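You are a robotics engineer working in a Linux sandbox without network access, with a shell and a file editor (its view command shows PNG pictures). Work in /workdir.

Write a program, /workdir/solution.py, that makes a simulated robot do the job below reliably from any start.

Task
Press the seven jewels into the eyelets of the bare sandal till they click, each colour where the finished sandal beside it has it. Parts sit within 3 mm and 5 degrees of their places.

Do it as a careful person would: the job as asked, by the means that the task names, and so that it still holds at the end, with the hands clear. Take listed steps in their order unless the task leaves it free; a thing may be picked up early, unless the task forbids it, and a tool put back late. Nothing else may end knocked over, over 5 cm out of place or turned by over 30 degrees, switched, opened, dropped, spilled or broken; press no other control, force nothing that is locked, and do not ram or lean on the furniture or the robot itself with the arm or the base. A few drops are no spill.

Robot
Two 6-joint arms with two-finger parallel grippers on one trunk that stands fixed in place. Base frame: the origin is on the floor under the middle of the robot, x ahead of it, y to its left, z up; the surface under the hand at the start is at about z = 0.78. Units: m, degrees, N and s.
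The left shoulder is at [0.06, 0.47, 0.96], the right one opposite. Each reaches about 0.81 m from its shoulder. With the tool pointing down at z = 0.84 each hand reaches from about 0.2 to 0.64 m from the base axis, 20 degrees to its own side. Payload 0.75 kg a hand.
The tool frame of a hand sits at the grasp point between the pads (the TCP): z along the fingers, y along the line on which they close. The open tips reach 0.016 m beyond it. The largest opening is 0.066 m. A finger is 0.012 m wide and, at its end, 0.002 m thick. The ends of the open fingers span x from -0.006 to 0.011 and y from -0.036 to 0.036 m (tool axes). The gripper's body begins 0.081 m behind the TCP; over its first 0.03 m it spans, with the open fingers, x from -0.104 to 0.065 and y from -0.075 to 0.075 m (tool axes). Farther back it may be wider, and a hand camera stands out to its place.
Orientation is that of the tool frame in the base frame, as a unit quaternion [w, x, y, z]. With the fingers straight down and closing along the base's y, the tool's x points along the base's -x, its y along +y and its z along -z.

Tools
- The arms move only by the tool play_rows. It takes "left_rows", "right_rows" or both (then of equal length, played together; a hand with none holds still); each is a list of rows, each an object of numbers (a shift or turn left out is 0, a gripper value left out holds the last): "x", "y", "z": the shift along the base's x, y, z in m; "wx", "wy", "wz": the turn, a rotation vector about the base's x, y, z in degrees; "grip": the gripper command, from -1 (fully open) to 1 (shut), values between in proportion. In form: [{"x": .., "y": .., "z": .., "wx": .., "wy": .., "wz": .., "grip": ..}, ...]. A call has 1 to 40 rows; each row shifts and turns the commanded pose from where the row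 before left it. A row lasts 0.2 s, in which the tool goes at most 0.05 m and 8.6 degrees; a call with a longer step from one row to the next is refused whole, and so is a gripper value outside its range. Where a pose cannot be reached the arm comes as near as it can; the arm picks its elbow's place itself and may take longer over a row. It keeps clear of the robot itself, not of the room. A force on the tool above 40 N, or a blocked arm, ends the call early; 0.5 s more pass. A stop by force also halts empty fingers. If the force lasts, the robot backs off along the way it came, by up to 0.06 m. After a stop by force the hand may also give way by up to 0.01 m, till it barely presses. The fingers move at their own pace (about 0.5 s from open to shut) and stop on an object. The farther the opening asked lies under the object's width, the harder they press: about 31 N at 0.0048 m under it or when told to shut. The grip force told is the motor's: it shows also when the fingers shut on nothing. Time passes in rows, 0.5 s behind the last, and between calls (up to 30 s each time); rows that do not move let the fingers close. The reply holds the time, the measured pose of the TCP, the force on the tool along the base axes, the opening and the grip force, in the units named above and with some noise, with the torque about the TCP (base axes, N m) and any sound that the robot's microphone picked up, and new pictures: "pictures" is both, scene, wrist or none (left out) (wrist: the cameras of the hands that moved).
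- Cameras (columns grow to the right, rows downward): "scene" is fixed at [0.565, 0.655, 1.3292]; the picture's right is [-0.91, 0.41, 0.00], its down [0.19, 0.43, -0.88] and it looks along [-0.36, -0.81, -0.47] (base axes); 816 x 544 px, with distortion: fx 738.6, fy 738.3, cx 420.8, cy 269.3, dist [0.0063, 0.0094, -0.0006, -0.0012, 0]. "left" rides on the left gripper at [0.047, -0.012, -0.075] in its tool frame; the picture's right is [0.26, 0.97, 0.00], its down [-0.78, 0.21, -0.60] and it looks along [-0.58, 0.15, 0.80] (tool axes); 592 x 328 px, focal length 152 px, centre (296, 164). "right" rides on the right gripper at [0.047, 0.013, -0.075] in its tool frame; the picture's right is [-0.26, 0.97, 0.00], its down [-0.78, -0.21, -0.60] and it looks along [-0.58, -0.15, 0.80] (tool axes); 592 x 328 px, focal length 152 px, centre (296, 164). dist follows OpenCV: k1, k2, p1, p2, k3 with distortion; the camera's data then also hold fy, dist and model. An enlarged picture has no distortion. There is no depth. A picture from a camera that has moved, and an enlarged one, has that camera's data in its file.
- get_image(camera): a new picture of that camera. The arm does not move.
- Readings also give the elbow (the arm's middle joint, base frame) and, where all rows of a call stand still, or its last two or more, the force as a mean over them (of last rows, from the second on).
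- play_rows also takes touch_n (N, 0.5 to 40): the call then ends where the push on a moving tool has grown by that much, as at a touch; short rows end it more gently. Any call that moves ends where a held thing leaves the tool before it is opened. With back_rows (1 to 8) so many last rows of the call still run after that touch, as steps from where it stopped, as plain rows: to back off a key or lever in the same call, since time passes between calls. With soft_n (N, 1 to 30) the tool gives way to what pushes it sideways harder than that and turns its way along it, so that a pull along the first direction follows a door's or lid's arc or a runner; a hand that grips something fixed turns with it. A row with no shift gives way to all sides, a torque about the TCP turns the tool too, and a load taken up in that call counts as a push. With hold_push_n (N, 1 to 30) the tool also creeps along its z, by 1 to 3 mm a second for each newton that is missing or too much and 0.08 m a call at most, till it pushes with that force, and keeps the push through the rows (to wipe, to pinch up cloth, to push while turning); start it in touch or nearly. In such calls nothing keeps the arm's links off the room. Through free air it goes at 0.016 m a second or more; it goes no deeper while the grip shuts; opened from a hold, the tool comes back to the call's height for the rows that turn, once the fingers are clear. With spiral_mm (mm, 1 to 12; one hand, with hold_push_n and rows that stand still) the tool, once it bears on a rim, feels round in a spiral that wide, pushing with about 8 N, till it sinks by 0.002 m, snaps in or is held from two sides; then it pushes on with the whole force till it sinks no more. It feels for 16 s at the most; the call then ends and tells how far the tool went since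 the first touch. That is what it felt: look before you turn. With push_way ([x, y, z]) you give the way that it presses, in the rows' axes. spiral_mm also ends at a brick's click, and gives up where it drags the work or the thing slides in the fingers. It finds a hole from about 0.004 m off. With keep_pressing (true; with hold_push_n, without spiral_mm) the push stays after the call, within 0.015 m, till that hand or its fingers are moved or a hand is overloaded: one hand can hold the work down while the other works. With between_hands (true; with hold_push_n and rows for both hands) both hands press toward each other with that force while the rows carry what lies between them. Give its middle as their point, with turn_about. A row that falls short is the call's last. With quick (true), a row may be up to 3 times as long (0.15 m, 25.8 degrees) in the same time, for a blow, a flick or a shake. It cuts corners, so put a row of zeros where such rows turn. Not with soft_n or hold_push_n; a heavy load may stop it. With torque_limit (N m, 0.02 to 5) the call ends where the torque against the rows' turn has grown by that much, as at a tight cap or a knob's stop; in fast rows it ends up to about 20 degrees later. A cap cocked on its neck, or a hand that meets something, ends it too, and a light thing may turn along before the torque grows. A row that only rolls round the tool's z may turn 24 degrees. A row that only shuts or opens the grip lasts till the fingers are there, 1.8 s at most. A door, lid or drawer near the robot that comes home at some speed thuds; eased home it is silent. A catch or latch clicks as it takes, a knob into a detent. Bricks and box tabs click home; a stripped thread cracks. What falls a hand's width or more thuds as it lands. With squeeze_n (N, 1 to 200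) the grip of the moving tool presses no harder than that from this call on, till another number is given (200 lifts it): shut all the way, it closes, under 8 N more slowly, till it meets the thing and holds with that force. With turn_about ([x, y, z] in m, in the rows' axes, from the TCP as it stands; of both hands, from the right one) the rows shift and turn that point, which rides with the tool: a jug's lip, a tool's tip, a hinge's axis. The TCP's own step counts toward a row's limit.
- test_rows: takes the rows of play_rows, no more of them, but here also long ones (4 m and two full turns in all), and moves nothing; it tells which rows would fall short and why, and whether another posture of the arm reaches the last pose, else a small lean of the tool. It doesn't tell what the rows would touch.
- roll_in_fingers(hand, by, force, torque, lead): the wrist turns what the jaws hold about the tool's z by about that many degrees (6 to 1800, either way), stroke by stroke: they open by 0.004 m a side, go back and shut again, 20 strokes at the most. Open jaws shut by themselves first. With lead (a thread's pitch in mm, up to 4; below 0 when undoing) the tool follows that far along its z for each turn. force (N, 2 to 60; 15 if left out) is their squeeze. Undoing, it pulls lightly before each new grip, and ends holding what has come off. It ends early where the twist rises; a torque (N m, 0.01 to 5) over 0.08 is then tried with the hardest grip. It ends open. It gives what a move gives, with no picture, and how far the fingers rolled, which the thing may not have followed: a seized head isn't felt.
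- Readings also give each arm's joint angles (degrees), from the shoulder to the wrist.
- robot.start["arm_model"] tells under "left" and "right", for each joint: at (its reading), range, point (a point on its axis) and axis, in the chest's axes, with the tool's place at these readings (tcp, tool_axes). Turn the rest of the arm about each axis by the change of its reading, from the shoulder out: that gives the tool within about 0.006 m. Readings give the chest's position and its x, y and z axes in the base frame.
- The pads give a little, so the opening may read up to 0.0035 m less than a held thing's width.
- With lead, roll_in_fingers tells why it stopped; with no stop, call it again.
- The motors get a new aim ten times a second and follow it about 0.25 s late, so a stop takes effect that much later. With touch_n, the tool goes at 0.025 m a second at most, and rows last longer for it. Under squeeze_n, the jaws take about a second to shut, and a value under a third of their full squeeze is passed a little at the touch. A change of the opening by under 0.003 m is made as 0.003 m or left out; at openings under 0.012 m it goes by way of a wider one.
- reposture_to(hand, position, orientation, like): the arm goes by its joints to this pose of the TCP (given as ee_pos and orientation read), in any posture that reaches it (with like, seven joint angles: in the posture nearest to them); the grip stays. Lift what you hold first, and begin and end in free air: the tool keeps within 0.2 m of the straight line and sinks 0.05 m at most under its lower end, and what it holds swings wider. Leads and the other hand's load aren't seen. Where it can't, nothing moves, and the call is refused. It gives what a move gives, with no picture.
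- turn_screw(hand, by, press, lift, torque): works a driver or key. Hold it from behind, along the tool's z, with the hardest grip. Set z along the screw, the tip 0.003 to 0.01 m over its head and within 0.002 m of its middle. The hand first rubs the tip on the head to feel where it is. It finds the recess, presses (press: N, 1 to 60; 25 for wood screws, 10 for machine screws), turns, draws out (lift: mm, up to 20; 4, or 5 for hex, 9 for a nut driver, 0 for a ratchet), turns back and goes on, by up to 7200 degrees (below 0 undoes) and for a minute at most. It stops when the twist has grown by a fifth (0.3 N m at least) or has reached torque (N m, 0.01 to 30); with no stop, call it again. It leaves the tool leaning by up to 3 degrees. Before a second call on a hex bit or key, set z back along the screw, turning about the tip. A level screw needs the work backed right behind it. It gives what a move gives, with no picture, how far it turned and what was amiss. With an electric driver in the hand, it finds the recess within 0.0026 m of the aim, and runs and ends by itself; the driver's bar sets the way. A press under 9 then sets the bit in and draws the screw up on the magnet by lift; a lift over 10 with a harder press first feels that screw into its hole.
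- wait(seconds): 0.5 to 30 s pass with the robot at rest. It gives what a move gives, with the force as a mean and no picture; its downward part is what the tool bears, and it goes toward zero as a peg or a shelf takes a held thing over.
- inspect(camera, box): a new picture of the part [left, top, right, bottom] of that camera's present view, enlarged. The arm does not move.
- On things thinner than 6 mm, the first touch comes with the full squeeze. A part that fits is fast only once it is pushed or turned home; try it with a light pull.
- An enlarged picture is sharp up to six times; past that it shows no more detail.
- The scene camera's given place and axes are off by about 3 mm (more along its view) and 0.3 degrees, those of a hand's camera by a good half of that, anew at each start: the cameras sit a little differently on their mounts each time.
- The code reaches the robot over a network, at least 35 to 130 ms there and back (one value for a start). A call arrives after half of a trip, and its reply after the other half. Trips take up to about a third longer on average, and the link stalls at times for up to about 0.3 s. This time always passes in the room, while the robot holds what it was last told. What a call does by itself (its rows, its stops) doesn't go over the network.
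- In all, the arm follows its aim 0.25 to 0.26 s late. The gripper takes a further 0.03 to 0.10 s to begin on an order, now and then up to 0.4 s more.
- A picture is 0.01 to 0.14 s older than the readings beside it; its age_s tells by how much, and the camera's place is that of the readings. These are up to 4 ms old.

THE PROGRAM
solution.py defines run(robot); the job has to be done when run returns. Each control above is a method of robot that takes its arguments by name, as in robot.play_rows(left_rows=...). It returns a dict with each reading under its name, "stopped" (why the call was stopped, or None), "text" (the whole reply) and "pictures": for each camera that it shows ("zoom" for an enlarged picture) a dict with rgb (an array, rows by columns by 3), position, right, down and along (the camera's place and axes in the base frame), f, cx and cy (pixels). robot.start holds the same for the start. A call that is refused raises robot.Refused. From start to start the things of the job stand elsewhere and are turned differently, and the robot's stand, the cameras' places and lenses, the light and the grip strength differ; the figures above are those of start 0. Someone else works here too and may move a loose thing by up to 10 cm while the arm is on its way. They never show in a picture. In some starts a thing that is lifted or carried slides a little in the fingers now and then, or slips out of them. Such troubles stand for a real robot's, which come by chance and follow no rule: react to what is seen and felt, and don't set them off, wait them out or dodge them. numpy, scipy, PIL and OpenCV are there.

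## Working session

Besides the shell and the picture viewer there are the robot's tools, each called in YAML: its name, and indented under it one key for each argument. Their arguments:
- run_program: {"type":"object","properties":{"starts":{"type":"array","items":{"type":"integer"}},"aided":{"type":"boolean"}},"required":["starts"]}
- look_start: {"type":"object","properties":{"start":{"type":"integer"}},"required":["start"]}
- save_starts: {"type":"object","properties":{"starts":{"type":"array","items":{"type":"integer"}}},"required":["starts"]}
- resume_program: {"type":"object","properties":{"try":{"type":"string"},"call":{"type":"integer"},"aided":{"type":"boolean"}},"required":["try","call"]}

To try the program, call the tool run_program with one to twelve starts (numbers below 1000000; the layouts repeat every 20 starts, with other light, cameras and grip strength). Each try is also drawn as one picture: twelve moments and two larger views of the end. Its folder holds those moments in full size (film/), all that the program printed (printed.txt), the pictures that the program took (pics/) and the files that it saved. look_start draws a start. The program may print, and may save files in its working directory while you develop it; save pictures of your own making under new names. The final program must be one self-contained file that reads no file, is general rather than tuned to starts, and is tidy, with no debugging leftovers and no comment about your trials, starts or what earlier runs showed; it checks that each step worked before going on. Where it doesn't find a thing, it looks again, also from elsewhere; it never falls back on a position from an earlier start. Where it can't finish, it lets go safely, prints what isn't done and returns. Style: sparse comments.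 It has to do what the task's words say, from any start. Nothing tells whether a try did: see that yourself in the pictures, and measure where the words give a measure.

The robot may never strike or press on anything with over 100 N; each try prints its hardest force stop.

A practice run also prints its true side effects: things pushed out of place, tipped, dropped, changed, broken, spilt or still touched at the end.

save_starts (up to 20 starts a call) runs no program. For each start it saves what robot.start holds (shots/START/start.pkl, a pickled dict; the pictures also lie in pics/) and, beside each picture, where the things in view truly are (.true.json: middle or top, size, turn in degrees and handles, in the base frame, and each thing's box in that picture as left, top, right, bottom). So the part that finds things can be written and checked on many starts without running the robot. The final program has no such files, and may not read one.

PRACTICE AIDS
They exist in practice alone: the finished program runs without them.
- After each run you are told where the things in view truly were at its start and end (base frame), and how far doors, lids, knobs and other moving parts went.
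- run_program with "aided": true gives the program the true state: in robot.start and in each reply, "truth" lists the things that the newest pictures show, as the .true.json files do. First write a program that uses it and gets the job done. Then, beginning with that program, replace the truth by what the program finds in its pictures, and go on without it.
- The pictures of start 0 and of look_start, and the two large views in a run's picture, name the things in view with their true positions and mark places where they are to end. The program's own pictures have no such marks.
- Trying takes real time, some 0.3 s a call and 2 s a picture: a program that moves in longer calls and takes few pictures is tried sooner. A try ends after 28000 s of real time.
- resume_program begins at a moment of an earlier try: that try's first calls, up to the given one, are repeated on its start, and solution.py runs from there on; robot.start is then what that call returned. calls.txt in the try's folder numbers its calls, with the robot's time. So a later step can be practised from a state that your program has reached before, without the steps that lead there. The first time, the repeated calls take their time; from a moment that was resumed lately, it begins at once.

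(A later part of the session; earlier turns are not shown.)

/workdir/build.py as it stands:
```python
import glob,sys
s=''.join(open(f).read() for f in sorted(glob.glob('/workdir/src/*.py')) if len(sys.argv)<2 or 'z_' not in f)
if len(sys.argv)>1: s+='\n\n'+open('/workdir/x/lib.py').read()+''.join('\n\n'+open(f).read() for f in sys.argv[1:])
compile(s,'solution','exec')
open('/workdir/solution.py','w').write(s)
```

run_program:
  starts: [100,101,102,103,104,105,106,107,108,109,110,111]

```text
start 100: the program ran to its end; ended at 1170 s after 740 calls; force stops 0; side effects: none; picture: runs/025_start100/film.png
truly, at the start (base frame, m): red jewel middle [0.352, -0.156, 0.788], turned -116.0 degrees; white jewel middle [0.409, -0.002, 0.8], turned 77.0 degrees; white jewel middle [0.447, -0.125, 0.8], turned 158.0 degrees; green jewel middle [0.399, -0.143, 0.788], turned -50.0 degrees; green jewel middle [0.525, -0.057, 0.8], turned 44.0 degrees; blue jewel middle [0.303, -0.055, 0.787], turned -9.0 degrees; blue jewel middle [0.44, -0.043, 0.807], turned -90.0 degrees; bare sandal middle [0.378, 0.17, 0.822], turned 90.0 degrees; sandal board middle [0.44, 0.1, 0.792], turned -90.0 degrees; finished sandal middle [0.502, 0.17, 0.829], turned 90.0 degrees; middle bench drawer middle [0.456, 0.12, 0.662], slid to 0.0 (shut 0.0, open 0.33); olive duster middle [0.656, 0.234, 0.793], its own corners [[0.718, 0.296, 0.781], [0.599, 0.275, 0.782], [0.599, 0.204, 0.782], [0.72, 0.198, 0.782]], 36% lying open
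truly, at the end (base frame, m): red jewel middle [0.375, 0.221, 0.853], turned -76.0 degrees; white jewel middle [0.347, 0.22, 0.853], turned -65.0 degrees; white jewel middle [0.403, 0.222, 0.853], turned -95.0 degrees; green jewel middle [0.389, 0.252, 0.851], turned -95.0 degrees; green jewel middle [0.359, 0.252, 0.851], turned -136.0 degrees; blue jewel middle [0.391, 0.19, 0.856], turned 79.0 degrees; blue jewel middle [0.361, 0.19, 0.856], turned -6.0 degrees; bare sandal middle [0.376, 0.173, 0.822], turned 91.0 degrees; finished sandal middle [0.502, 0.17, 0.829], turned 90.0 degrees; sandal board middle [0.44, 0.1, 0.792], turned -90.0 degrees; right bench drawer middle [0.456, -0.387, 0.662], slid to 0.0 (shut 0.0, open 0.33); olive duster middle [0.656, 0.234, 0.793], its own corners [[0.718, 0.296, 0.781], [0.599, 0.275, 0.782], [0.599, 0.204, 0.782], [0.72, 0.198, 0.782]], 36% lying open; school shoe middle [0.671, 0.375, 0.815], turned 4.0 degrees; middle bench drawer middle [0.456, 0.12, 0.662], slid to 0.0 (shut 0.0, open 0.33); school shoe middle [0.669, 0.485, 0.815], turned 4.0 degrees
truly, parts that move: middle bench drawer slides from 0 (shut) to 330 (open) mm: 0 at the start, 0 to 0 on the way, 0 at the end; right bench drawer slides from 0 (shut) to 330 (open) mm: 0 at the start, 0 to 0 on the way, 0 at the end; left small cupboard door turns from 0 (shut) to 112 (open) degrees: 0 at the start, 0 to 0 on the way, 0 at the end; right small cupboard door turns from 0 (shut) to 112 (open) degrees: 0 at the start, 0 to 0 on the way, 0 at the end
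A step did not work: the jewel is not where it was.
A step did not work: something is in the fingers' way.
All seven jewels have clicked in and match the sample.

start 101: the program ran to its end; ended at 1206 s after 769 calls; force stops 0; side effects: none; picture: runs/025_start101/film.png
truly, at the start (base frame, m): red jewel middle [0.35, -0.187, 0.807], turned -90.0 degrees; white jewel middle [0.374, -0.085, 0.8], turned -126.0 degrees; white jewel middle [0.39, -0.187, 0.807], turned -90.0 degrees; green jewel middle [0.31, -0.187, 0.807], turned -90.0 degrees; green jewel middle [0.456, -0.088, 0.8], turned -71.0 degrees; blue jewel middle [0.28, -0.085, 0.8], turned 173.0 degrees; blue jewel middle [0.39, -0.143, 0.807], turned -90.0 degrees; bare sandal middle [0.328, 0.07, 0.822], turned 90.0 degrees; sandal board middle [0.39, 0.0, 0.792], turned -90.0 degrees; finished sandal middle [0.452, 0.07, 0.829], turned 90.0 degrees; olive duster middle [0.606, 0.134, 0.793], its own corners [[0.668, 0.196, 0.781], [0.549, 0.175, 0.782], [0.549, 0.104, 0.782], [0.67, 0.098, 0.782]], 36% lying open; school shoe middle [0.621, 0.275, 0.815], turned 4.0 degrees; tie of the olive duster middle [0.705, 0.13, 0.782]
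truly, at the end (base frame, m): red jewel middle [0.329, 0.118, 0.853], turned 11.0 degrees; white jewel middle [0.301, 0.118, 0.853], turned -46.0 degrees; white jewel middle [0.357, 0.118, 0.853], turned 10.0 degrees; green jewel middle [0.344, 0.149, 0.851], turned 35.0 degrees; green jewel middle [0.314, 0.149, 0.851], turned -144.0 degrees; blue jewel middle [0.314, 0.087, 0.856], turned -46.0 degrees; blue jewel middle [0.344, 0.087, 0.856], turned -9.0 degrees; bare sandal middle [0.329, 0.07, 0.822], turned 90.0 degrees; finished sandal middle [0.452, 0.07, 0.829], turned 90.0 degrees; school shoe middle [0.619, 0.385, 0.815], turned 4.0 degrees; school shoe middle [0.621, 0.275, 0.815], turned 4.0 degrees; sandal board middle [0.39, 0.0, 0.792], turned -90.0 degrees; olive duster middle [0.606, 0.134, 0.793], its own corners [[0.668, 0.196, 0.781], [0.549, 0.175, 0.782], [0.549, 0.104, 0.782], [0.67, 0.098, 0.782]], 36% lying open; flat sandal middle [0.624, 0.537, 0.807], turned -12.0 degrees
truly, parts that move: right bench drawer slides from 0 (shut) to 330 (open) mm: 0 at the start, 0 to 0 on the way, 0 at the end; left small cupboard door turns from 0 (shut) to 112 (open) degrees: 0 at the start, 0 to 0 on the way, 0 at the end; middle bench drawer slides from 0 (shut) to 330 (open) mm: 0 at the start, 0 to 0 on the way, 0 at the end; right small cupboard door turns from 0 (shut) to 112 (open) degrees: 0 at the start, 0 to 0 on the way, 0 at the end
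A step did not work: the jewel is not where it was.
A step did not work: the right arm was stopped (stopped in row 6 (right hand): the held thing left the tool; the commanded pose is now the measured one).
A step did not work: the hand came down beside the eyelet.
All seven jewels have clicked in and match the sample.

start 102: the program ran to its end; ended at 932 s after 607 calls; force stops 0; side effects: none; picture: runs/025_start102/film.png
truly, at the start (base frame, m): red jewel middle [0.45, -0.087, 0.807], turned -90.0 degrees; white jewel middle [0.376, -0.041, 0.8], turned -60.0 degrees; white jewel middle [0.539, -0.188, 0.788], turned -31.0 degrees; green jewel middle [0.434, -0.158, 0.788], turned 87.0 degrees; green jewel middle [0.587, -0.082, 0.8], turned 138.0 degrees; blue jewel middle [0.437, 0.013, 0.8], turned 141.0 degrees; blue jewel middle [0.535, 0.0, 0.8], turned 50.0 degrees; bare sandal middle [0.428, 0.17, 0.822], turned 90.0 degrees; sandal board middle [0.49, 0.1, 0.792], turned -90.0 degrees; finished sandal middle [0.552, 0.17, 0.829], turned 90.0 degrees; middle bench drawer middle [0.506, 0.12, 0.662], slid to 0.0 (shut 0.0, open 0.33)
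truly, at the end (base frame, m): red jewel middle [0.428, 0.218, 0.853], turned 47.0 degrees; white jewel middle [0.456, 0.218, 0.853], turned -73.0 degrees; white jewel middle [0.4, 0.218, 0.853], turned 49.0 degrees; green jewel middle [0.413, 0.249, 0.851], turned -99.0 degrees; green jewel middle [0.443, 0.249, 0.851], turned -20.0 degrees; blue jewel middle [0.413, 0.187, 0.856], turned -27.0 degrees; blue jewel middle [0.443, 0.187, 0.856], turned -68.0 degrees; bare sandal middle [0.428, 0.17, 0.822], turned 90.0 degrees; finished sandal middle [0.552, 0.17, 0.829], turned 90.0 degrees; sandal board middle [0.49, 0.1, 0.792], turned -90.0 degrees; right bench drawer middle [0.506, -0.387, 0.662], slid to 0.0 (shut 0.0, open 0.33); middle bench drawer middle [0.506, 0.12, 0.662], slid to 0.0 (shut 0.0, open 0.33); olive duster middle [0.706, 0.234, 0.793], its own corners [[0.768, 0.296, 0.781], [0.649, 0.275, 0.782], [0.649, 0.205, 0.782], [0.77, 0.199, 0.782]], 36% lying open; school shoe middle [0.721, 0.375, 0.815], turned 4.0 degrees
truly, parts that move: middle bench drawer slides from 0 (shut) to 330 (open) mm: 0 at the start, 0 to 0 on the way, 0 at the end; left bench drawer slides from 0 (shut) to 330 (open) mm: 0 at the start, 0 to 0 on the way, 0 at the end; right bench drawer slides from 0 (shut) to 330 (open) mm: 0 at the start, 0 to 0 on the way, 0 at the end; left small cupboard door turns from 0 (shut) to 112 (open) degrees: 0 at the start, 0 to 0 on the way, 0 at the end; right small cupboard door turns from 0 (shut) to 112 (open) degrees: 0 at the start, 0 to 0 on the way, 0 at the end
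All seven jewels have clicked in and match the sample.

start 103: the program ran to its end; ended at 1161 s after 782 calls; force stops 0; side effects: none; picture: runs/025_start103/film.png
truly, at the start (base frame, m): red jewel middle [0.306, -0.288, 0.788], turned -114.0 degrees; white jewel middle [0.29, -0.14, 0.8], turned -38.0 degrees; white jewel middle [0.414, -0.356, 0.788], turned -92.0 degrees; green jewel middle [0.31, -0.237, 0.807], turned -90.0 degrees; green jewel middle [0.385, -0.318, 0.788], turned 101.0 degrees; blue jewel middle [0.357, -0.154, 0.8], turned -71.0 degrees; blue jewel middle [0.39, -0.193, 0.807], turned -90.0 degrees; bare sandal middle [0.328, 0.02, 0.822], turned 90.0 degrees; sandal board middle [0.39, -0.05, 0.792], turned -90.0 degrees; finished sandal middle [0.452, 0.02, 0.829], turned 90.0 degrees; middle bench drawer middle [0.406, -0.03, 0.662], slid to 0.0 (shut 0.0, open 0.33); olive duster middle [0.606, 0.084, 0.793], its own corners [[0.668, 0.146, 0.781], [0.549, 0.125, 0.782], [0.549, 0.055, 0.782], [0.67, 0.049, 0.782]], 36% lying open
truly, at the end (base frame, m): red jewel middle [0.327, 0.069, 0.853], turned -48.0 degrees; white jewel middle [0.355, 0.069, 0.853], turned -156.0 degrees; white jewel middle [0.299, 0.069, 0.853], turned 78.0 degrees; green jewel middle [0.342, 0.1, 0.851], turned -20.0 degrees; green jewel middle [0.312, 0.1, 0.851], turned -82.0 degrees; blue jewel middle [0.313, 0.038, 0.856], turned -81.0 degrees; blue jewel middle [0.343, 0.038, 0.856], turned -44.0 degrees; bare sandal middle [0.328, 0.021, 0.822], turned 91.0 degrees; sandal board middle [0.39, -0.05, 0.792], turned -90.0 degrees; school shoe middle [0.619, 0.335, 0.815], turned 4.0 degrees; finished sandal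 middle [0.452, 0.02, 0.829], turned 90.0 degrees; school shoe middle [0.621, 0.225, 0.815], turned 4.0 degrees; left bench drawer middle [0.406, 0.477, 0.662], slid to 0.0 (shut 0.0, open 0.33); right bench drawer middle [0.406, -0.537, 0.662], slid to 0.0 (shut 0.0, open 0.33); flat sandal middle [0.624, 0.487, 0.807], turned -12.0 degrees; olive duster middle [0.606, 0.084, 0.793], its own corners [[0.668, 0.146, 0.781], [0.549, 0.125, 0.782], [0.549, 0.055, 0.782], [0.67, 0.049, 0.782]], 36% lying open
truly, parts that move: middle bench drawer slides from 0 (shut) to 330 (open) mm: 0 at the start, 0 to 0 on the way, 0 at the end; left bench drawer slides from 0 (shut) to 330 (open) mm: 0 at the start, 0 to 0 on the way, 0 at the end; right bench drawer slides from 0 (shut) to 330 (open) mm: 0 at the start, 0 to 0 on the way, 0 at the end; left small cupboard door turns from 0 (shut) to 112 (open) degrees: 0 at the start, 0 to 0 on the way, 0 at the end; right small cupboard door turns from 0 (shut) to 112 (open) degrees: 0 at the start, 0 to 0 on the way, 0 at the end
A jewel has come loose again.
All seven jewels have clicked in and match the sample.

start 104: the program ran to its end; ended at 1053 s after 675 calls; force stops 0; side effects: none; picture: runs/025_start104/film.png
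truly, at the start (base frame, m): red jewel middle [0.415, -0.157, 0.788], turned -40.0 degrees; white jewel middle [0.358, 0.008, 0.8], turned 75.0 degrees; white jewel middle [0.455, -0.127, 0.802], turned -86.0 degrees; green jewel middle [0.366, -0.141, 0.788], turned 2.0 degrees; green jewel middle [0.502, 0.0, 0.8], turned 73.0 degrees; blue jewel middle [0.4, -0.043, 0.807], turned -90.0 degrees; blue jewel middle [0.404, 0.003, 0.8], turned 67.0 degrees; bare sandal middle [0.378, 0.17, 0.822], turned 90.0 degrees; sandal board middle [0.44, 0.1, 0.792], turned -90.0 degrees; finished sandal middle [0.502, 0.17, 0.829], turned 90.0 degrees; middle bench drawer middle [0.456, 0.12, 0.662], slid to 0.0 (shut 0.0, open 0.33); olive duster middle [0.656, 0.234, 0.793], its own corners [[0.718, 0.296, 0.781], [0.599, 0.275, 0.782], [0.599, 0.204, 0.782], [0.72, 0.198, 0.782]], 36% lying open
truly, at the end (base frame, m): red jewel middle [0.378, 0.217, 0.853], turned -73.0 degrees; white jewel middle [0.406, 0.216, 0.853], turned -103.0 degrees; white jewel middle [0.35, 0.217, 0.853], turned -133.0 degrees; green jewel middle [0.394, 0.247, 0.851], turned 62.0 degrees; green jewel middle [0.364, 0.248, 0.851], turned -51.0 degrees; blue jewel middle [0.363, 0.186, 0.856], turned -4.0 degrees; blue jewel middle [0.393, 0.185, 0.856], turned -106.0 degrees; bare sandal middle [0.378, 0.169, 0.822], turned 89.0 degrees; finished sandal middle [0.502, 0.169, 0.829], turned 90.0 degrees; sandal board middle [0.439, 0.099, 0.792], turned -90.0 degrees; right bench drawer middle [0.456, -0.387, 0.662], slid to 0.0 (shut 0.0, open 0.33); olive duster middle [0.656, 0.234, 0.793], its own corners [[0.718, 0.296, 0.781], [0.599, 0.275, 0.782], [0.599, 0.204, 0.782], [0.72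, 0.198, 0.782]], 36% lying open; school shoe middle [0.671, 0.375, 0.815], turned 4.0 degrees; middle bench drawer middle [0.456, 0.12, 0.662], slid to 0.0 (shut 0.0, open 0.33); school shoe middle [0.669, 0.485, 0.815], turned 4.0 degrees
truly, parts that move: middle bench drawer slides from 0 (shut) to 330 (open) mm: 0 at the start, 0 to 0 on the way, 0 at the end; right bench drawer slides from 0 (shut) to 330 (open) mm: 0 at the start, 0 to 0 on the way, 0 at the end; left small cupboard door turns from 0 (shut) to 112 (open) degrees: 0 at the start, 0 to 0 on the way, 0 at the end; right small cupboard door turns from 0 (shut) to 112 (open) degrees: 0 at the start, 0 to 0 on the way, 0 at the end
A step did not work: the hand came down beside the eyelet.
All seven jewels have clicked in and match the sample.

start 105: the program ran to its end; ended at 1062 s after 718 calls; force stops 0; side effects: none; picture: runs/025_start105/film.png
truly, at the start (base frame, m): red jewel middle [0.35, -0.137, 0.807], turned -90.0 degrees; white jewel middle [0.34, -0.044, 0.8], turned 75.0 degrees; white jewel middle [0.433, -0.194, 0.788], turned -175.0 degrees; green jewel middle [0.276, -0.112, 0.8], turned 133.0 degrees; green jewel middle [0.477, -0.08, 0.8], turned -83.0 degrees; blue jewel middle [0.415, -0.036, 0.8], turned 136.0 degrees; blue jewel middle [0.39, -0.093, 0.807], turned -90.0 degrees; bare sandal middle [0.328, 0.12, 0.822], turned 90.0 degrees; finished sandal middle [0.452, 0.12, 0.829], turned 90.0 degrees; sandal board middle [0.39, 0.05, 0.792], turned -90.0 degrees; olive duster middle [0.606, 0.184, 0.793], its own corners [[0.668, 0.246, 0.781], [0.549, 0.225, 0.782], [0.549, 0.154, 0.782], [0.67, 0.148, 0.782]], 36% lying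 open; school shoe middle [0.621, 0.325, 0.815], turned 4.0 degrees
truly, at the end (base frame, m): red jewel middle [0.328, 0.168, 0.853], turned -7.0 degrees; white jewel middle [0.356, 0.169, 0.853], turned -38.0 degrees; white jewel middle [0.3, 0.167, 0.853], turned 52.0 degrees; green jewel middle [0.342, 0.2, 0.851], turned -62.0 degrees; green jewel middle [0.312, 0.199, 0.851], turned -156.0 degrees; blue jewel middle [0.344, 0.138, 0.856], turned -87.0 degrees; blue jewel middle [0.315, 0.137, 0.856], turned -13.0 degrees; bare sandal middle [0.33, 0.12, 0.822], turned 92.0 degrees; finished sandal middle [0.452, 0.12, 0.829], turned 90.0 degrees; school shoe middle [0.621, 0.325, 0.815], turned 4.0 degrees; sandal board middle [0.39, 0.05, 0.792], turned -90.0 degrees; school shoe middle [0.619, 0.435, 0.815], turned 4.0 degrees; olive duster middle [0.606, 0.184, 0.793], its own corners [[0.668, 0.246, 0.781], [0.549, 0.225, 0.782], [0.549, 0.154, 0.782], [0.67, 0.148, 0.782]], 36% lying open; right small cupboard door middle [0.774, -0.369, 1.002], turned to 0.0 degrees (shut 0.0, open 112.0); flat sandal middle [0.624, 0.587, 0.807], turned -12.0 degrees
truly, parts that move: right small cupboard door turns from 0 (shut) to 112 (open) degrees: 0 at the start, 0 to 0 on the way, 0 at the end; left small cupboard door turns from 0 (shut) to 112 (open) degrees: 0 at the start, 0 to 0 on the way, 0 at the end; middle bench drawer slides from 0 (shut) to 330 (open) mm: 0 at the start, 0 to 0 on the way, 0 at the end
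A step did not work: the jewel is not where it was.
A step did not work: something is in the fingers' way.
A step did not work: something is in the fingers' way.
A step did not work: something is in the fingers' way.
A step did not work: the jewel lies otherwise than it seemed.
All seven jewels have clicked in and match the sample.

start 106: the program ran to its end; ended at 1599 s after 963 calls; force stops 0; side effects: none; picture: runs/025_start106/film.png
truly, at the start (base frame, m): red jewel middle [0.4, -0.137, 0.807], turned -90.0 degrees; white jewel middle [0.325, -0.081, 0.8], turned 88.0 degrees; white jewel middle [0.453, -0.211, 0.788], turned 177.0 degrees; green jewel middle [0.389, -0.195, 0.79], turned -114.0 degrees; green jewel middle [0.518, -0.165, 0.802], turned 109.0 degrees; blue jewel middle [0.416, -0.043, 0.8], turned 1.0 degrees; blue jewel middle [0.45, -0.041, 0.8], turned 163.0 degrees; bare sandal middle [0.378, 0.12, 0.822], turned 90.0 degrees; sandal board middle [0.44, 0.05, 0.792], turned -90.0 degrees; finished sandal middle [0.502, 0.12, 0.829], turned 90.0 degrees; middle bench drawer middle [0.456, 0.07, 0.662], slid to 0.0 (shut 0.0, open 0.33); olive duster middle [0.656, 0.184, 0.793], its own corners [[0.718, 0.246, 0.781], [0.599, 0.225, 0.782], [0.599, 0.154, 0.782], [0.72, 0.148, 0.782]], 36% lying open
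truly, at the end (base frame, m): red jewel middle [0.379, 0.17, 0.853], turned -14.0 degrees; white jewel middle [0.351, 0.169, 0.853], turned -94.0 degrees; white jewel middle [0.407, 0.171, 0.853], turned 113.0 degrees; green jewel middle [0.363, 0.201, 0.851], turned -14.0 degrees; green jewel middle [0.393, 0.202, 0.851], turned -10.0 degrees; blue jewel middle [0.365, 0.139, 0.856], turned -72.0 degrees; blue jewel middle [0.395, 0.14, 0.856], turned -102.0 degrees; bare sandal middle [0.381, 0.122, 0.822], turned 92.0 degrees; finished sandal middle [0.502, 0.12, 0.829], turned 90.0 degrees; right bench drawer middle [0.456, -0.437, 0.662], slid to 0.0 (shut 0.0, open 0.33); sandal board middle [0.44, 0.05, 0.792], turned -90.0 degrees; school shoe middle [0.671, 0.325, 0.815], turned 4.0 degrees; school shoe middle [0.669, 0.435, 0.815], turned 4.0 degrees; olive duster middle [0.656, 0.184, 0.793], its own corners [[0.718, 0.246, 0.781], [0.599, 0.225, 0.782], [0.599, 0.154, 0.782], [0.72, 0.148, 0.782]], 36% lying open; left bench drawer middle [0.456, 0.577, 0.662], slid to 0.0 (shut 0.0, open 0.33); middle bench drawer middle [0.456, 0.07, 0.662], slid to 0.0 (shut 0.0, open 0.33)
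truly, parts that move: middle bench drawer slides from 0 (shut) to 330 (open) mm: 0 at the start, 0 to 0 on the way, 0 at the end; left bench drawer slides from 0 (shut) to 330 (open) mm: 0 at the start, 0 to 0 on the way, 0 at the end; right bench drawer slides from 0 (shut) to 330 (open) mm: 0 at the start, 0 to 0 on the way, 0 at the end; left small cupboard door turns from 0 (shut) to 112 (open) degrees: 0 at the start, 0 to 0 on the way, 0 at the end; right small cupboard door turns from 0 (shut) to 112 (open) degrees: 0 at the start, 0 to 0 on the way, 0 at the end
All seven jewels have clicked in and match the sample.

start 107: the program ran to its end; ended at 1013 s after 692 calls; force stops 0; side effects: none; picture: runs/025_start107/film.png
truly, at the start (base frame, m): red jewel middle [0.333, -0.075, 0.8], turned 139.0 degrees; white jewel middle [0.285, 0.042, 0.8], turned 98.0 degrees; white jewel middle [0.376, -0.067, 0.8], turned 94.0 degrees; green jewel middle [0.281, -0.07, 0.8], turned 150.0 degrees; green jewel middle [0.452, -0.096, 0.788], turned -83.0 degrees; blue jewel middle [0.358, 0.071, 0.8], turned -38.0 degrees; blue jewel middle [0.4, 0.059, 0.8], turned 41.0 degrees; bare sandal middle [0.328, 0.22, 0.822], turned 90.0 degrees; sandal board middle [0.39, 0.15, 0.792], turned -90.0 degrees; finished sandal middle [0.452, 0.22, 0.829], turned 90.0 degrees; olive duster middle [0.606, 0.284, 0.793], its own corners [[0.668, 0.346, 0.781], [0.549, 0.325, 0.782], [0.549, 0.254, 0.782], [0.67, 0.248, 0.782]], 36% lying open
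truly, at the end (base frame, m): red jewel middle [0.329, 0.269, 0.853], turned -50.0 degrees; white jewel middle [0.301, 0.269, 0.853], turned -19.0 degrees; white jewel middle [0.357, 0.268, 0.853], turned -78.0 degrees; green jewel middle [0.314, 0.3, 0.851], turned -107.0 degrees; green jewel middle [0.344, 0.299, 0.851], turned -78.0 degrees; blue jewel middle [0.314, 0.238, 0.856], turned -169.0 degrees; blue jewel middle [0.344, 0.237, 0.856], turned -79.0 degrees; bare sandal middle [0.329, 0.221, 0.822], turned 90.0 degrees; finished sandal middle [0.452, 0.22, 0.829], turned 90.0 degrees; sandal board middle [0.39, 0.15, 0.792], turned -90.0 degrees; olive duster middle [0.606, 0.284, 0.793], its own corners [[0.668, 0.346, 0.781], [0.549, 0.325, 0.782], [0.549, 0.254, 0.782], [0.67, 0.248, 0.782]], 36% lying open; school shoe middle [0.621, 0.425, 0.815], turned 4.0 degrees; school shoe middle [0.619, 0.535, 0.815], turned 4.0 degrees; tie of the olive duster middle [0.705, 0.28, 0.782]
truly, parts that move: left small cupboard door turns from 0 (shut) to 112 (open) degrees: 0 at the start, 0 to 0 on the way, 0 at the end; right small cupboard door turns from 0 (shut) to 112 (open) degrees: 0 at the start, 0 to 0 on the way, 0 at the end; right bench drawer slides from 0 (shut) to 330 (open) mm: 0 at the start, 0 to 0 on the way, 0 at the end; middle bench drawer slides from 0 (shut) to 330 (open) mm: 0 at the start, 0 to 0 on the way, 0 at the end
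A step did not work: the fingers did not close on the jewel.
All seven jewels have clicked in and match the sample.

start 108: the program ran to its end; ended at 942 s after 653 calls; force stops 0; side effects: none; picture: runs/025_start108/film.png
truly, at the start (base frame, m): red jewel middle [0.355, -0.291, 0.788], turned 177.0 degrees; white jewel middle [0.332, -0.146, 0.802], turned 111.0 degrees; white jewel middle [0.395, -0.296, 0.788], turned 80.0 degrees; green jewel middle [0.325, -0.297, 0.788], turned 51.0 degrees; green jewel middle [0.427, -0.275, 0.8], turned 117.0 degrees; blue jewel middle [0.361, -0.133, 0.8], turned -2.0 degrees; blue jewel middle [0.409, -0.155, 0.8], turned 36.0 degrees; flat sandal middle [0.624, 0.487, 0.807], turned -12.0 degrees; school shoe middle [0.619, 0.335, 0.815], turned 4.0 degrees; flat sandal middle [0.656, 0.613, 0.807], turned -12.0 degrees; school shoe middle [0.621, 0.225, 0.815], turned 4.0 degrees; sandal board middle [0.39, -0.05, 0.792], turned -90.0 degrees
truly, at the end (base frame, m): red jewel middle [0.327, 0.074, 0.853], turned 119.0 degrees; white jewel middle [0.355, 0.076, 0.853], turned 60.0 degrees; white jewel middle [0.299, 0.073, 0.853], turned -91.0 degrees; green jewel middle [0.341, 0.106, 0.851], turned -93.0 degrees; green jewel middle [0.311, 0.105, 0.851], turned 52.0 degrees; blue jewel middle [0.344, 0.044, 0.856], turned 140.0 degrees; blue jewel middle [0.314, 0.043, 0.856], turned -39.0 degrees; bare sandal middle [0.329, 0.026, 0.822], turned 93.0 degrees; sandal board middle [0.39, -0.05, 0.792], turned -90.0 degrees; school shoe middle [0.619, 0.335, 0.815], turned 4.0 degrees; finished sandal middle [0.452, 0.02, 0.829], turned 90.0 degrees; school shoe middle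 [0.621, 0.225, 0.815], turned 4.0 degrees; flat sandal middle [0.624, 0.487, 0.807], turned -12.0 degrees; olive duster middle [0.606, 0.084, 0.793], its own corners [[0.668, 0.146, 0.781], [0.549, 0.125, 0.782], [0.549, 0.055, 0.782], [0.67, 0.049, 0.782]], 36% lying open
truly, parts that move: left small cupboard door turns from 0 (shut) to 112 (open) degrees: 0 at the start, 0 to 0 on the way, 0 at the end; right small cupboard door turns from 0 (shut) to 112 (open) degrees: 0 at the start, 0 to 0 on the way, 0 at the end
A step did not work: the jewel is not where it was.
All seven jewels have clicked in and match the sample.

start 109: the program ran to its end; ended at 1000 s after 688 calls; force stops 0; side effects: none; picture: runs/025_start109/film.png
truly, at the start (base frame, m): red jewel middle [0.327, -0.321, 0.788], turned 65.0 degrees; white jewel middle [0.367, -0.149, 0.8], turned 145.0 degrees; white jewel middle [0.44, -0.3, 0.788], turned -178.0 degrees; green jewel middle [0.371, -0.299, 0.788], turned -107.0 degrees; green jewel middle [0.489, -0.26, 0.8], turned 178.0 degrees; blue jewel middle [0.35, -0.237, 0.807], turned -23.0 degrees; blue jewel middle [0.39, -0.193, 0.807], turned -90.0 degrees; bare sandal middle [0.328, 0.02, 0.822], turned 90.0 degrees; sandal board middle [0.39, -0.05, 0.792], turned -90.0 degrees; finished sandal middle [0.452, 0.02, 0.829], turned 90.0 degrees; middle bench drawer middle [0.406, -0.03, 0.662], slid to 0.0 (shut 0.0, open 0.33); olive duster middle [0.606, 0.084, 0.793], its own corners [[0.668, 0.146, 0.781], [0.549, 0.125, 0.782], [0.549, 0.055, 0.782], [0.67, 0.049, 0.782]], 36% lying open
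truly, at the end (base frame, m): red jewel middle [0.328, 0.069, 0.853], turned 96.0 degrees; white jewel middle [0.356, 0.069, 0.853], turned -79.0 degrees; white jewel middle [0.3, 0.069, 0.853], turned -162.0 degrees; green jewel middle [0.313, 0.1, 0.851], turned -126.0 degrees; green jewel middle [0.343, 0.1, 0.851], turned -40.0 degrees; blue jewel middle [0.343, 0.038, 0.856], turned 69.0 degrees; blue jewel middle [0.313, 0.038, 0.856], turned 16.0 degrees; bare sandal middle [0.328, 0.021, 0.822], turned 90.0 degrees; sandal board middle [0.389, -0.05, 0.792], turned -90.0 degrees; school shoe middle [0.619, 0.335, 0.815], turned 4.0 degrees; finished sandal middle [0.452, 0.019, 0.829], turned 90.0 degrees; left bench drawer middle [0.406, 0.477, 0.662], slid to 0.0 (shut 0.0, open 0.33); school shoe middle [0.621, 0.225, 0.815], turned 4.0 degrees; flat sandal middle [0.624, 0.487, 0.807], turned -12.0 degrees; olive duster middle [0.606, 0.084, 0.793], its own corners [[0.668, 0.146, 0.781], [0.549, 0.125, 0.782], [0.549, 0.055, 0.782], [0.67, 0.049, 0.782]], 36% lying open
truly, parts that move: middle bench drawer slides from 0 (shut) to 330 (open) mm: 0 at the start, 0 to 0 on the way, 0 at the end; left bench drawer slides from 0 (shut) to 330 (open) mm: 0 at the start, 0 to 0 on the way, 0 at the end; left small cupboard door turns from 0 (shut) to 112 (open) degrees: 0 at the start, 0 to 0 on the way, 0 at the end; right small cupboard door turns from 0 (shut) to 112 (open) degrees: 0 at the start, 0 to 0 on the way, 0 at the end
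A step did not work: the jewel is not where it was.
A step did not work: the fingers did not close on the jewel.
All seven jewels have clicked in and match the sample.

start 110: the program ran to its end; ended at 1890 s after 1152 calls; force stops 0; side effects: none; picture: runs/025_start110/film.png
truly, at the start (base frame, m): red jewel middle [0.418, -0.215, 0.788], turned 48.0 degrees; white jewel middle [0.366, -0.062, 0.802], turned 109.0 degrees; white jewel middle [0.457, -0.167, 0.8], turned 103.0 degrees; green jewel middle [0.36, -0.137, 0.807], turned -90.0 degrees; green jewel middle [0.579, -0.093, 0.79], turned -69.0 degrees; blue jewel middle [0.425, -0.063, 0.8], turned 92.0 degrees; blue jewel middle [0.461, -0.059, 0.8], turned 86.0 degrees; bare sandal middle [0.378, 0.12, 0.822], turned 90.0 degrees; sandal board middle [0.44, 0.05, 0.792], turned -90.0 degrees; finished sandal middle [0.502, 0.12, 0.829], turned 90.0 degrees; middle bench drawer middle [0.456, 0.07, 0.662], slid to 0.0 (shut 0.0, open 0.33); olive duster middle [0.656, 0.184, 0.793], its own corners [[0.718, 0.246, 0.781], [0.599, 0.225, 0.782], [0.599, 0.155, 0.782], [0.72, 0.149, 0.782]], 36% lying open; right small cupboard door middle [0.824, -0.369, 1.002], turned to 0.0 degrees (shut 0.0, open 112.0)
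truly, at the end (base frame, m): red jewel middle [0.378, 0.168, 0.853], turned -84.0 degrees; white jewel middle [0.35, 0.168, 0.853], turned -109.0 degrees; white jewel middle [0.406, 0.168, 0.853], turned -108.0 degrees; green jewel middle [0.363, 0.199, 0.851], turned 51.0 degrees; green jewel middle [0.393, 0.199, 0.851], turned 20.0 degrees; blue jewel middle [0.393, 0.137, 0.856], turned -81.0 degrees; blue jewel middle [0.363, 0.137, 0.856], turned -81.0 degrees; bare sandal middle [0.378, 0.12, 0.822], turned 90.0 degrees; finished sandal middle [0.502, 0.12, 0.829], turned 90.0 degrees; right bench drawer middle [0.456, -0.437, 0.662], slid to 0.0 (shut 0.0, open 0.33); sandal board middle [0.44, 0.05, 0.792], turned -90.0 degrees; school shoe middle [0.671, 0.325, 0.815], turned 4.0 degrees; school shoe middle [0.669, 0.435, 0.815], turned 4.0 degrees; olive duster middle [0.656, 0.184, 0.793], its own corners [[0.718, 0.246, 0.781], [0.599, 0.225, 0.782], [0.599, 0.155, 0.782], [0.72, 0.149, 0.782]], 36% lying open; left bench drawer middle [0.456, 0.577, 0.662], slid to 0.0 (shut 0.0, open 0.33); middle bench drawer middle [0.456, 0.07, 0.662], slid to 0.0 (shut 0.0, open 0.33)
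truly, parts that move: middle bench drawer slides from 0 (shut) to 330 (open) mm: 0 at the start, 0 to 0 on the way, 0 at the end; right small cupboard door turns from 0 (shut) to 112 (open) degrees: 0 at the start, 0 to 0 on the way, 0 at the end; left bench drawer slides from 0 (shut) to 330 (open) mm: 0 at the start, 0 to 0 on the way, 0 at the end; left small cupboard door turns from 0 (shut) to 112 (open) degrees: 0 at the start, 0 to 0 on the way, 0 at the end; right bench drawer slides from 0 (shut) to 330 (open) mm: 0 at the start, 0 to 0 on the way, 0 at the end
All seven jewels have clicked in and match the sample.

start 111: the program ran to its end; ended at 712 s after 428 calls; force stops 0; side effects: none; picture: runs/025_start111/film.png
truly, at the start (base frame, m): red jewel middle [0.373, -0.121, 0.788], turned -42.0 degrees; white jewel middle [0.322, 0.013, 0.802], turned 168.0 degrees; white jewel middle [0.42, -0.18, 0.788], turned 91.0 degrees; green jewel middle [0.339, -0.102, 0.788], turned 143.0 degrees; green jewel middle [0.56, -0.096, 0.788], turned -47.0 degrees; blue jewel middle [0.4, 0.007, 0.807], turned -90.0 degrees; blue jewel middle [0.452, 0.039, 0.8], turned 142.0 degrees; bare sandal middle [0.378, 0.22, 0.822], turned 90.0 degrees; sandal board middle [0.44, 0.15, 0.792], turned -90.0 degrees; finished sandal middle [0.502, 0.22, 0.829], turned 90.0 degrees; middle bench drawer middle [0.456, 0.17, 0.662], slid to 0.0 (shut 0.0, open 0.33); olive duster middle [0.656, 0.284, 0.793], its own corners [[0.718, 0.346, 0.781], [0.599, 0.325, 0.782], [0.599, 0.255, 0.782], [0.72, 0.249, 0.782]], 36% lying open; school shoe middle [0.671, 0.425, 0.815], turned 4.0 degrees
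truly, at the end (base frame, m): red jewel middle [0.415, -0.219, 0.788], turned 155.0 degrees; white jewel middle [0.322, 0.013, 0.802], turned 168.0 degrees; white jewel middle [0.437, -0.183, 0.788], turned -66.0 degrees; green jewel middle [0.422, -0.137, 0.788], turned 154.0 degrees; green jewel middle [0.56, -0.096, 0.788], turned -47.0 degrees; blue jewel middle [0.4, 0.007, 0.807], turned -90.0 degrees; blue jewel middle [0.452, 0.039, 0.8], turned 142.0 degrees; bare sandal middle [0.378, 0.22, 0.822], turned 90.0 degrees; finished sandal middle [0.502, 0.22, 0.829], turned 90.0 degrees; sandal board middle [0.44, 0.15, 0.792], turned -90.0 degrees; right bench drawer middle [0.456, -0.337, 0.662], slid to 0.0 (shut 0.0, open 0.33); olive duster middle [0.656, 0.284, 0.793], its own corners [[0.718, 0.346, 0.781], [0.599, 0.325, 0.782], [0.599, 0.255, 0.782], [0.72, 0.249, 0.782]], 36% lying open; school shoe middle [0.671, 0.425, 0.815], turned 4.0 degrees; school shoe middle [0.669, 0.535, 0.815], turned 4.0 degrees
truly, parts that move: middle bench drawer slides from 0 (shut) to 330 (open) mm: 0 at the start, 0 to 0 on the way, 0 at the end; right bench drawer slides from 0 (shut) to 330 (open) mm: 0 at the start, 0 to 0 on the way, 0 at the end; left small cupboard door turns from 0 (shut) to 112 (open) degrees: 0 at the start, 0 to 0 on the way, 0 at the end; right small cupboard door turns from 0 (shut) to 112 (open) degrees: 0 at the start, 0 to 0 on the way, 0 at the end
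A step did not work: the jewel lies otherwise than it seemed.
A step did not work: the jewel lies otherwise than it seemed.
A step did not work: the jewel lies otherwise than it seemed.
A step did not work: the jewel lies otherwise than it seemed.
A step did not work: the jewel lies otherwise than it seemed.
A step did not work: the jewel lies otherwise than it seemed.
A step did not work: the jewel lies otherwise than it seemed.
A step did not work: the jewel lies otherwise than it seemed.
A step did not work: the jewel lies otherwise than it seemed.
A step did not work: the jewel lies otherwise than it seemed.
A step did not work: the jewel lies otherwise than it seemed.
A step did not work: the jewel lies otherwise than it seemed.
A step did not work: the jewel lies otherwise than it seemed.
A step did not work: the jewel lies otherwise than it seemed.
A step did not work: the jewel lies otherwise than it seemed.
Not done: no jewel of the right colour has clicked into these eyelets: centre, middle right, middle left, toe right, toe left, heel right, heel left; the jewel lies otherwise than it seemed.
```

View /workdir/runs/025_start111/film.png

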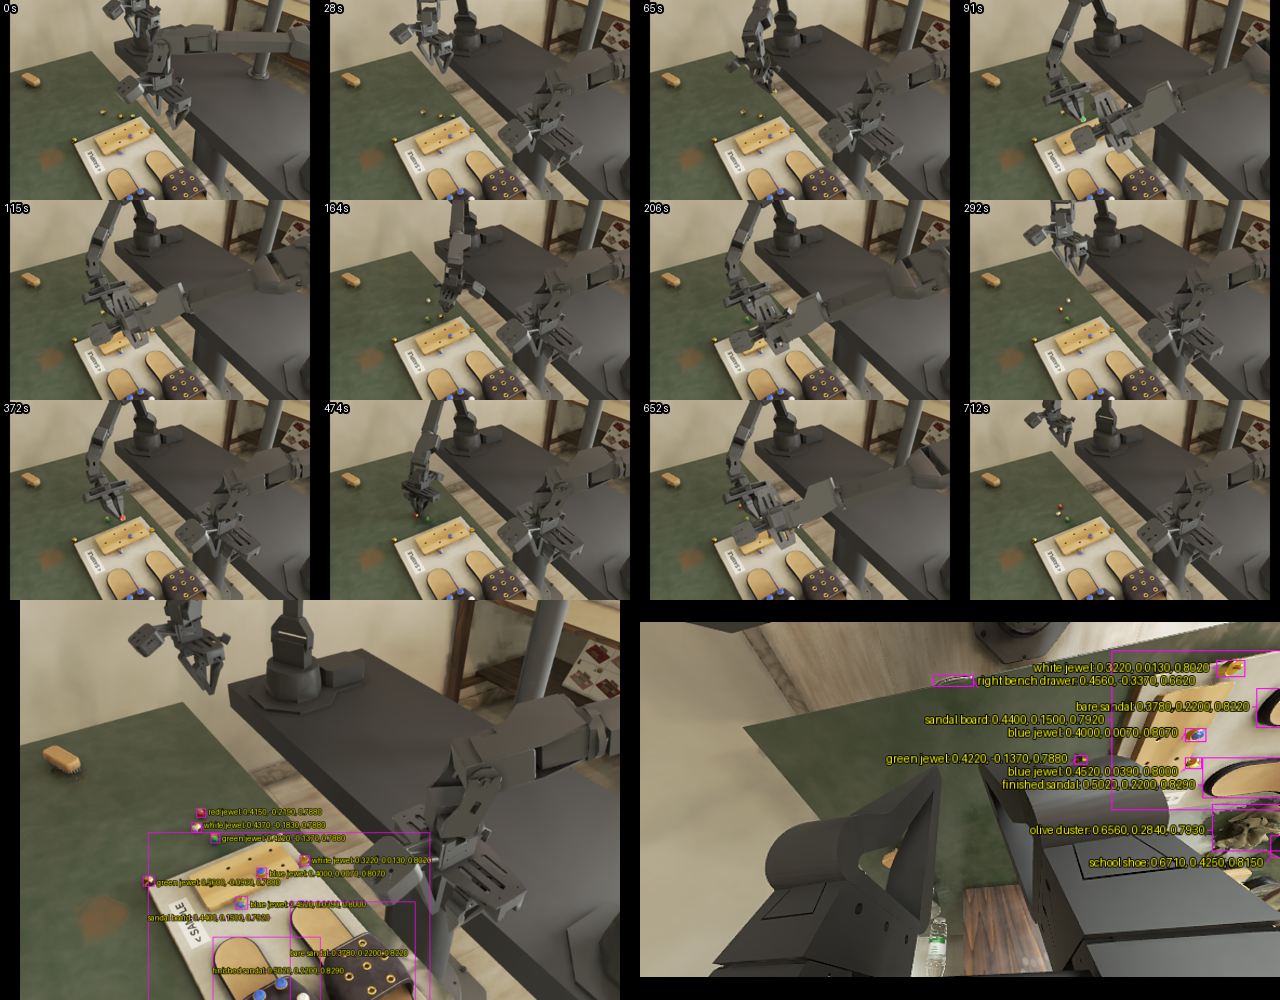

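```bash
cd /workdir && cp solution.py /tmp/solution_025.py && rm -rf /tmp/src_025 && cp -r src /tmp/src_025; ls runs/025_start111/ runs/025_start111/pics | head -30; ls runs/025_start111/pics | wc -l; cat rx.py
```

```text
runs/025_start111/:
calls.txt
film
film.png
pics
printed.txt
solution.py

runs/025_start111/pics:
000_left.json
000_left.png
000_right.json
000_right.png
000_scene.json
000_scene.png
003_zoom.json
003_zoom.png
007_zoom.json
007_zoom.png
009_zoom.json
009_zoom.png
010_zoom.json
010_zoom.png
011_zoom.json
011_zoom.png
014_zoom.json
014_zoom.png
015_zoom.json
015_zoom.png
016_zoom.json
286
# rx.py START x/exp.py : build a resume experiment with the start's arm model embedded
import sys,pickle,base64,subprocess,numpy as np
st=pickle.load(open(f'/workdir/shots/{int(sys.argv[1])%20}/start.pkl','rb')) if len(sys.argv)<4 else pickle.load(open(sys.argv[3],'rb'))
for p in st['pictures'].values(): p['rgb']=None
for p in st['pictures'].values():
    for k in p: p[k]=np.asarray(p[k]).tolist() if p[k] is not None else None
open('/workdir/x/_st.py','w').write('ST=%r\n'%{k:v for k,v in st.items() if k!='text'}+'''
class Res:
    def __init__(s,robot):
        s._r=robot; s.start=dict(ST); s.now=robot.start
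        for p in s.start['pictures'].values(): p['rgb']=np.zeros((328,592,3),np.uint8)
    def __getattr__(s,n): return getattr(s._r,n)
def hands(robot):
    r=Res(robot); snd=[]; H=[Hand(r,a,snd) for a in('left','right')]
    now=robot.wait(seconds=0.5)
    for h in H: h.read(now)
    return H
''')
subprocess.run(['python3','/workdir/build.py','x/_st.py',sys.argv[2]])
```

```bash
cd /workdir && python3 - <<'E'
open('x/short.py','w').write('''
PATIENCE=9
''')
E
python3 build.py x/dbg.py x/short.py
```

```text
(no output)
```

run_program:
  starts: [111]

```text
start 111: the program ran to its end; ended at 154 s after 100 calls; force stops 0; side effects: none; picture: runs/026_start111/film.png
truly, at the start (base frame, m): red jewel middle [0.373, -0.121, 0.788], turned -42.0 degrees; white jewel middle [0.322, 0.013, 0.802], turned 168.0 degrees; white jewel middle [0.42, -0.18, 0.788], turned 91.0 degrees; green jewel middle [0.339, -0.102, 0.788], turned 143.0 degrees; green jewel middle [0.56, -0.096, 0.788], turned -47.0 degrees; blue jewel middle [0.4, 0.007, 0.807], turned -90.0 degrees; blue jewel middle [0.452, 0.039, 0.8], turned 142.0 degrees; bare sandal middle [0.378, 0.22, 0.822], turned 90.0 degrees; sandal board middle [0.44, 0.15, 0.792], turned -90.0 degrees; finished sandal middle [0.502, 0.22, 0.829], turned 90.0 degrees; middle bench drawer middle [0.456, 0.17, 0.662], slid to 0.0 (shut 0.0, open 0.33); olive duster middle [0.656, 0.284, 0.793], its own corners [[0.718, 0.346, 0.781], [0.599, 0.325, 0.782], [0.599, 0.255, 0.782], [0.72, 0.249, 0.782]], 36% lying open; school shoe middle [0.671, 0.425, 0.815], turned 4.0 degrees
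truly, at the end (base frame, m): red jewel middle [0.424, -0.138, 0.788], turned 153.0 degrees; white jewel middle [0.322, 0.013, 0.802], turned 168.0 degrees; white jewel middle [0.42, -0.18, 0.788], turned 91.0 degrees; green jewel middle [0.339, -0.102, 0.788], turned 143.0 degrees; green jewel middle [0.56, -0.096, 0.788], turned -47.0 degrees; blue jewel middle [0.4, 0.007, 0.807], turned -90.0 degrees; blue jewel middle [0.452, 0.039, 0.8], turned 142.0 degrees; bare sandal middle [0.378, 0.22, 0.822], turned 90.0 degrees; finished sandal middle [0.502, 0.22, 0.829], turned 90.0 degrees; sandal board middle [0.44, 0.15, 0.792], turned -90.0 degrees; right bench drawer middle [0.456, -0.337, 0.662], slid to 0.0 (shut 0.0, open 0.33); olive duster middle [0.656, 0.284, 0.793], its own corners [[0.718, 0.346, 0.781], [0.599, 0.325, 0.782], [0.599, 0.255, 0.782], [0.72, 0.249, 0.782]], 36% lying open; school shoe middle [0.671, 0.425, 0.815], turned 4.0 degrees; school shoe middle [0.669, 0.535, 0.815], turned 4.0 degrees
truly, parts that move: middle bench drawer slides from 0 (shut) to 330 (open) mm: 0 at the start, 0 to 0 on the way, 0 at the end; right bench drawer slides from 0 (shut) to 330 (open) mm: 0 at the start, 0 to 0 on the way, 0 at the end; left small cupboard door turns from 0 (shut) to 112 (open) degrees: 0 at the start, 0 to 0 on the way, 0 at the end; right small cupboard door turns from 0 (shut) to 112 (open) degrees: 0 at the start, 0 to 0 on the way, 0 at the end
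A step did not work: the jewel lies otherwise than it seemed.
A step did not work: the jewel lies otherwise than it seemed.
A step did not work: the jewel lies otherwise than it seemed.
Not done: no jewel of the right colour has clicked into these eyelets: centre, middle right, middle left, toe right, toe left, heel right, heel left; the jewel lies otherwise than it seemed.
fails 3 clicked 0 filled 0 cpu 11
```

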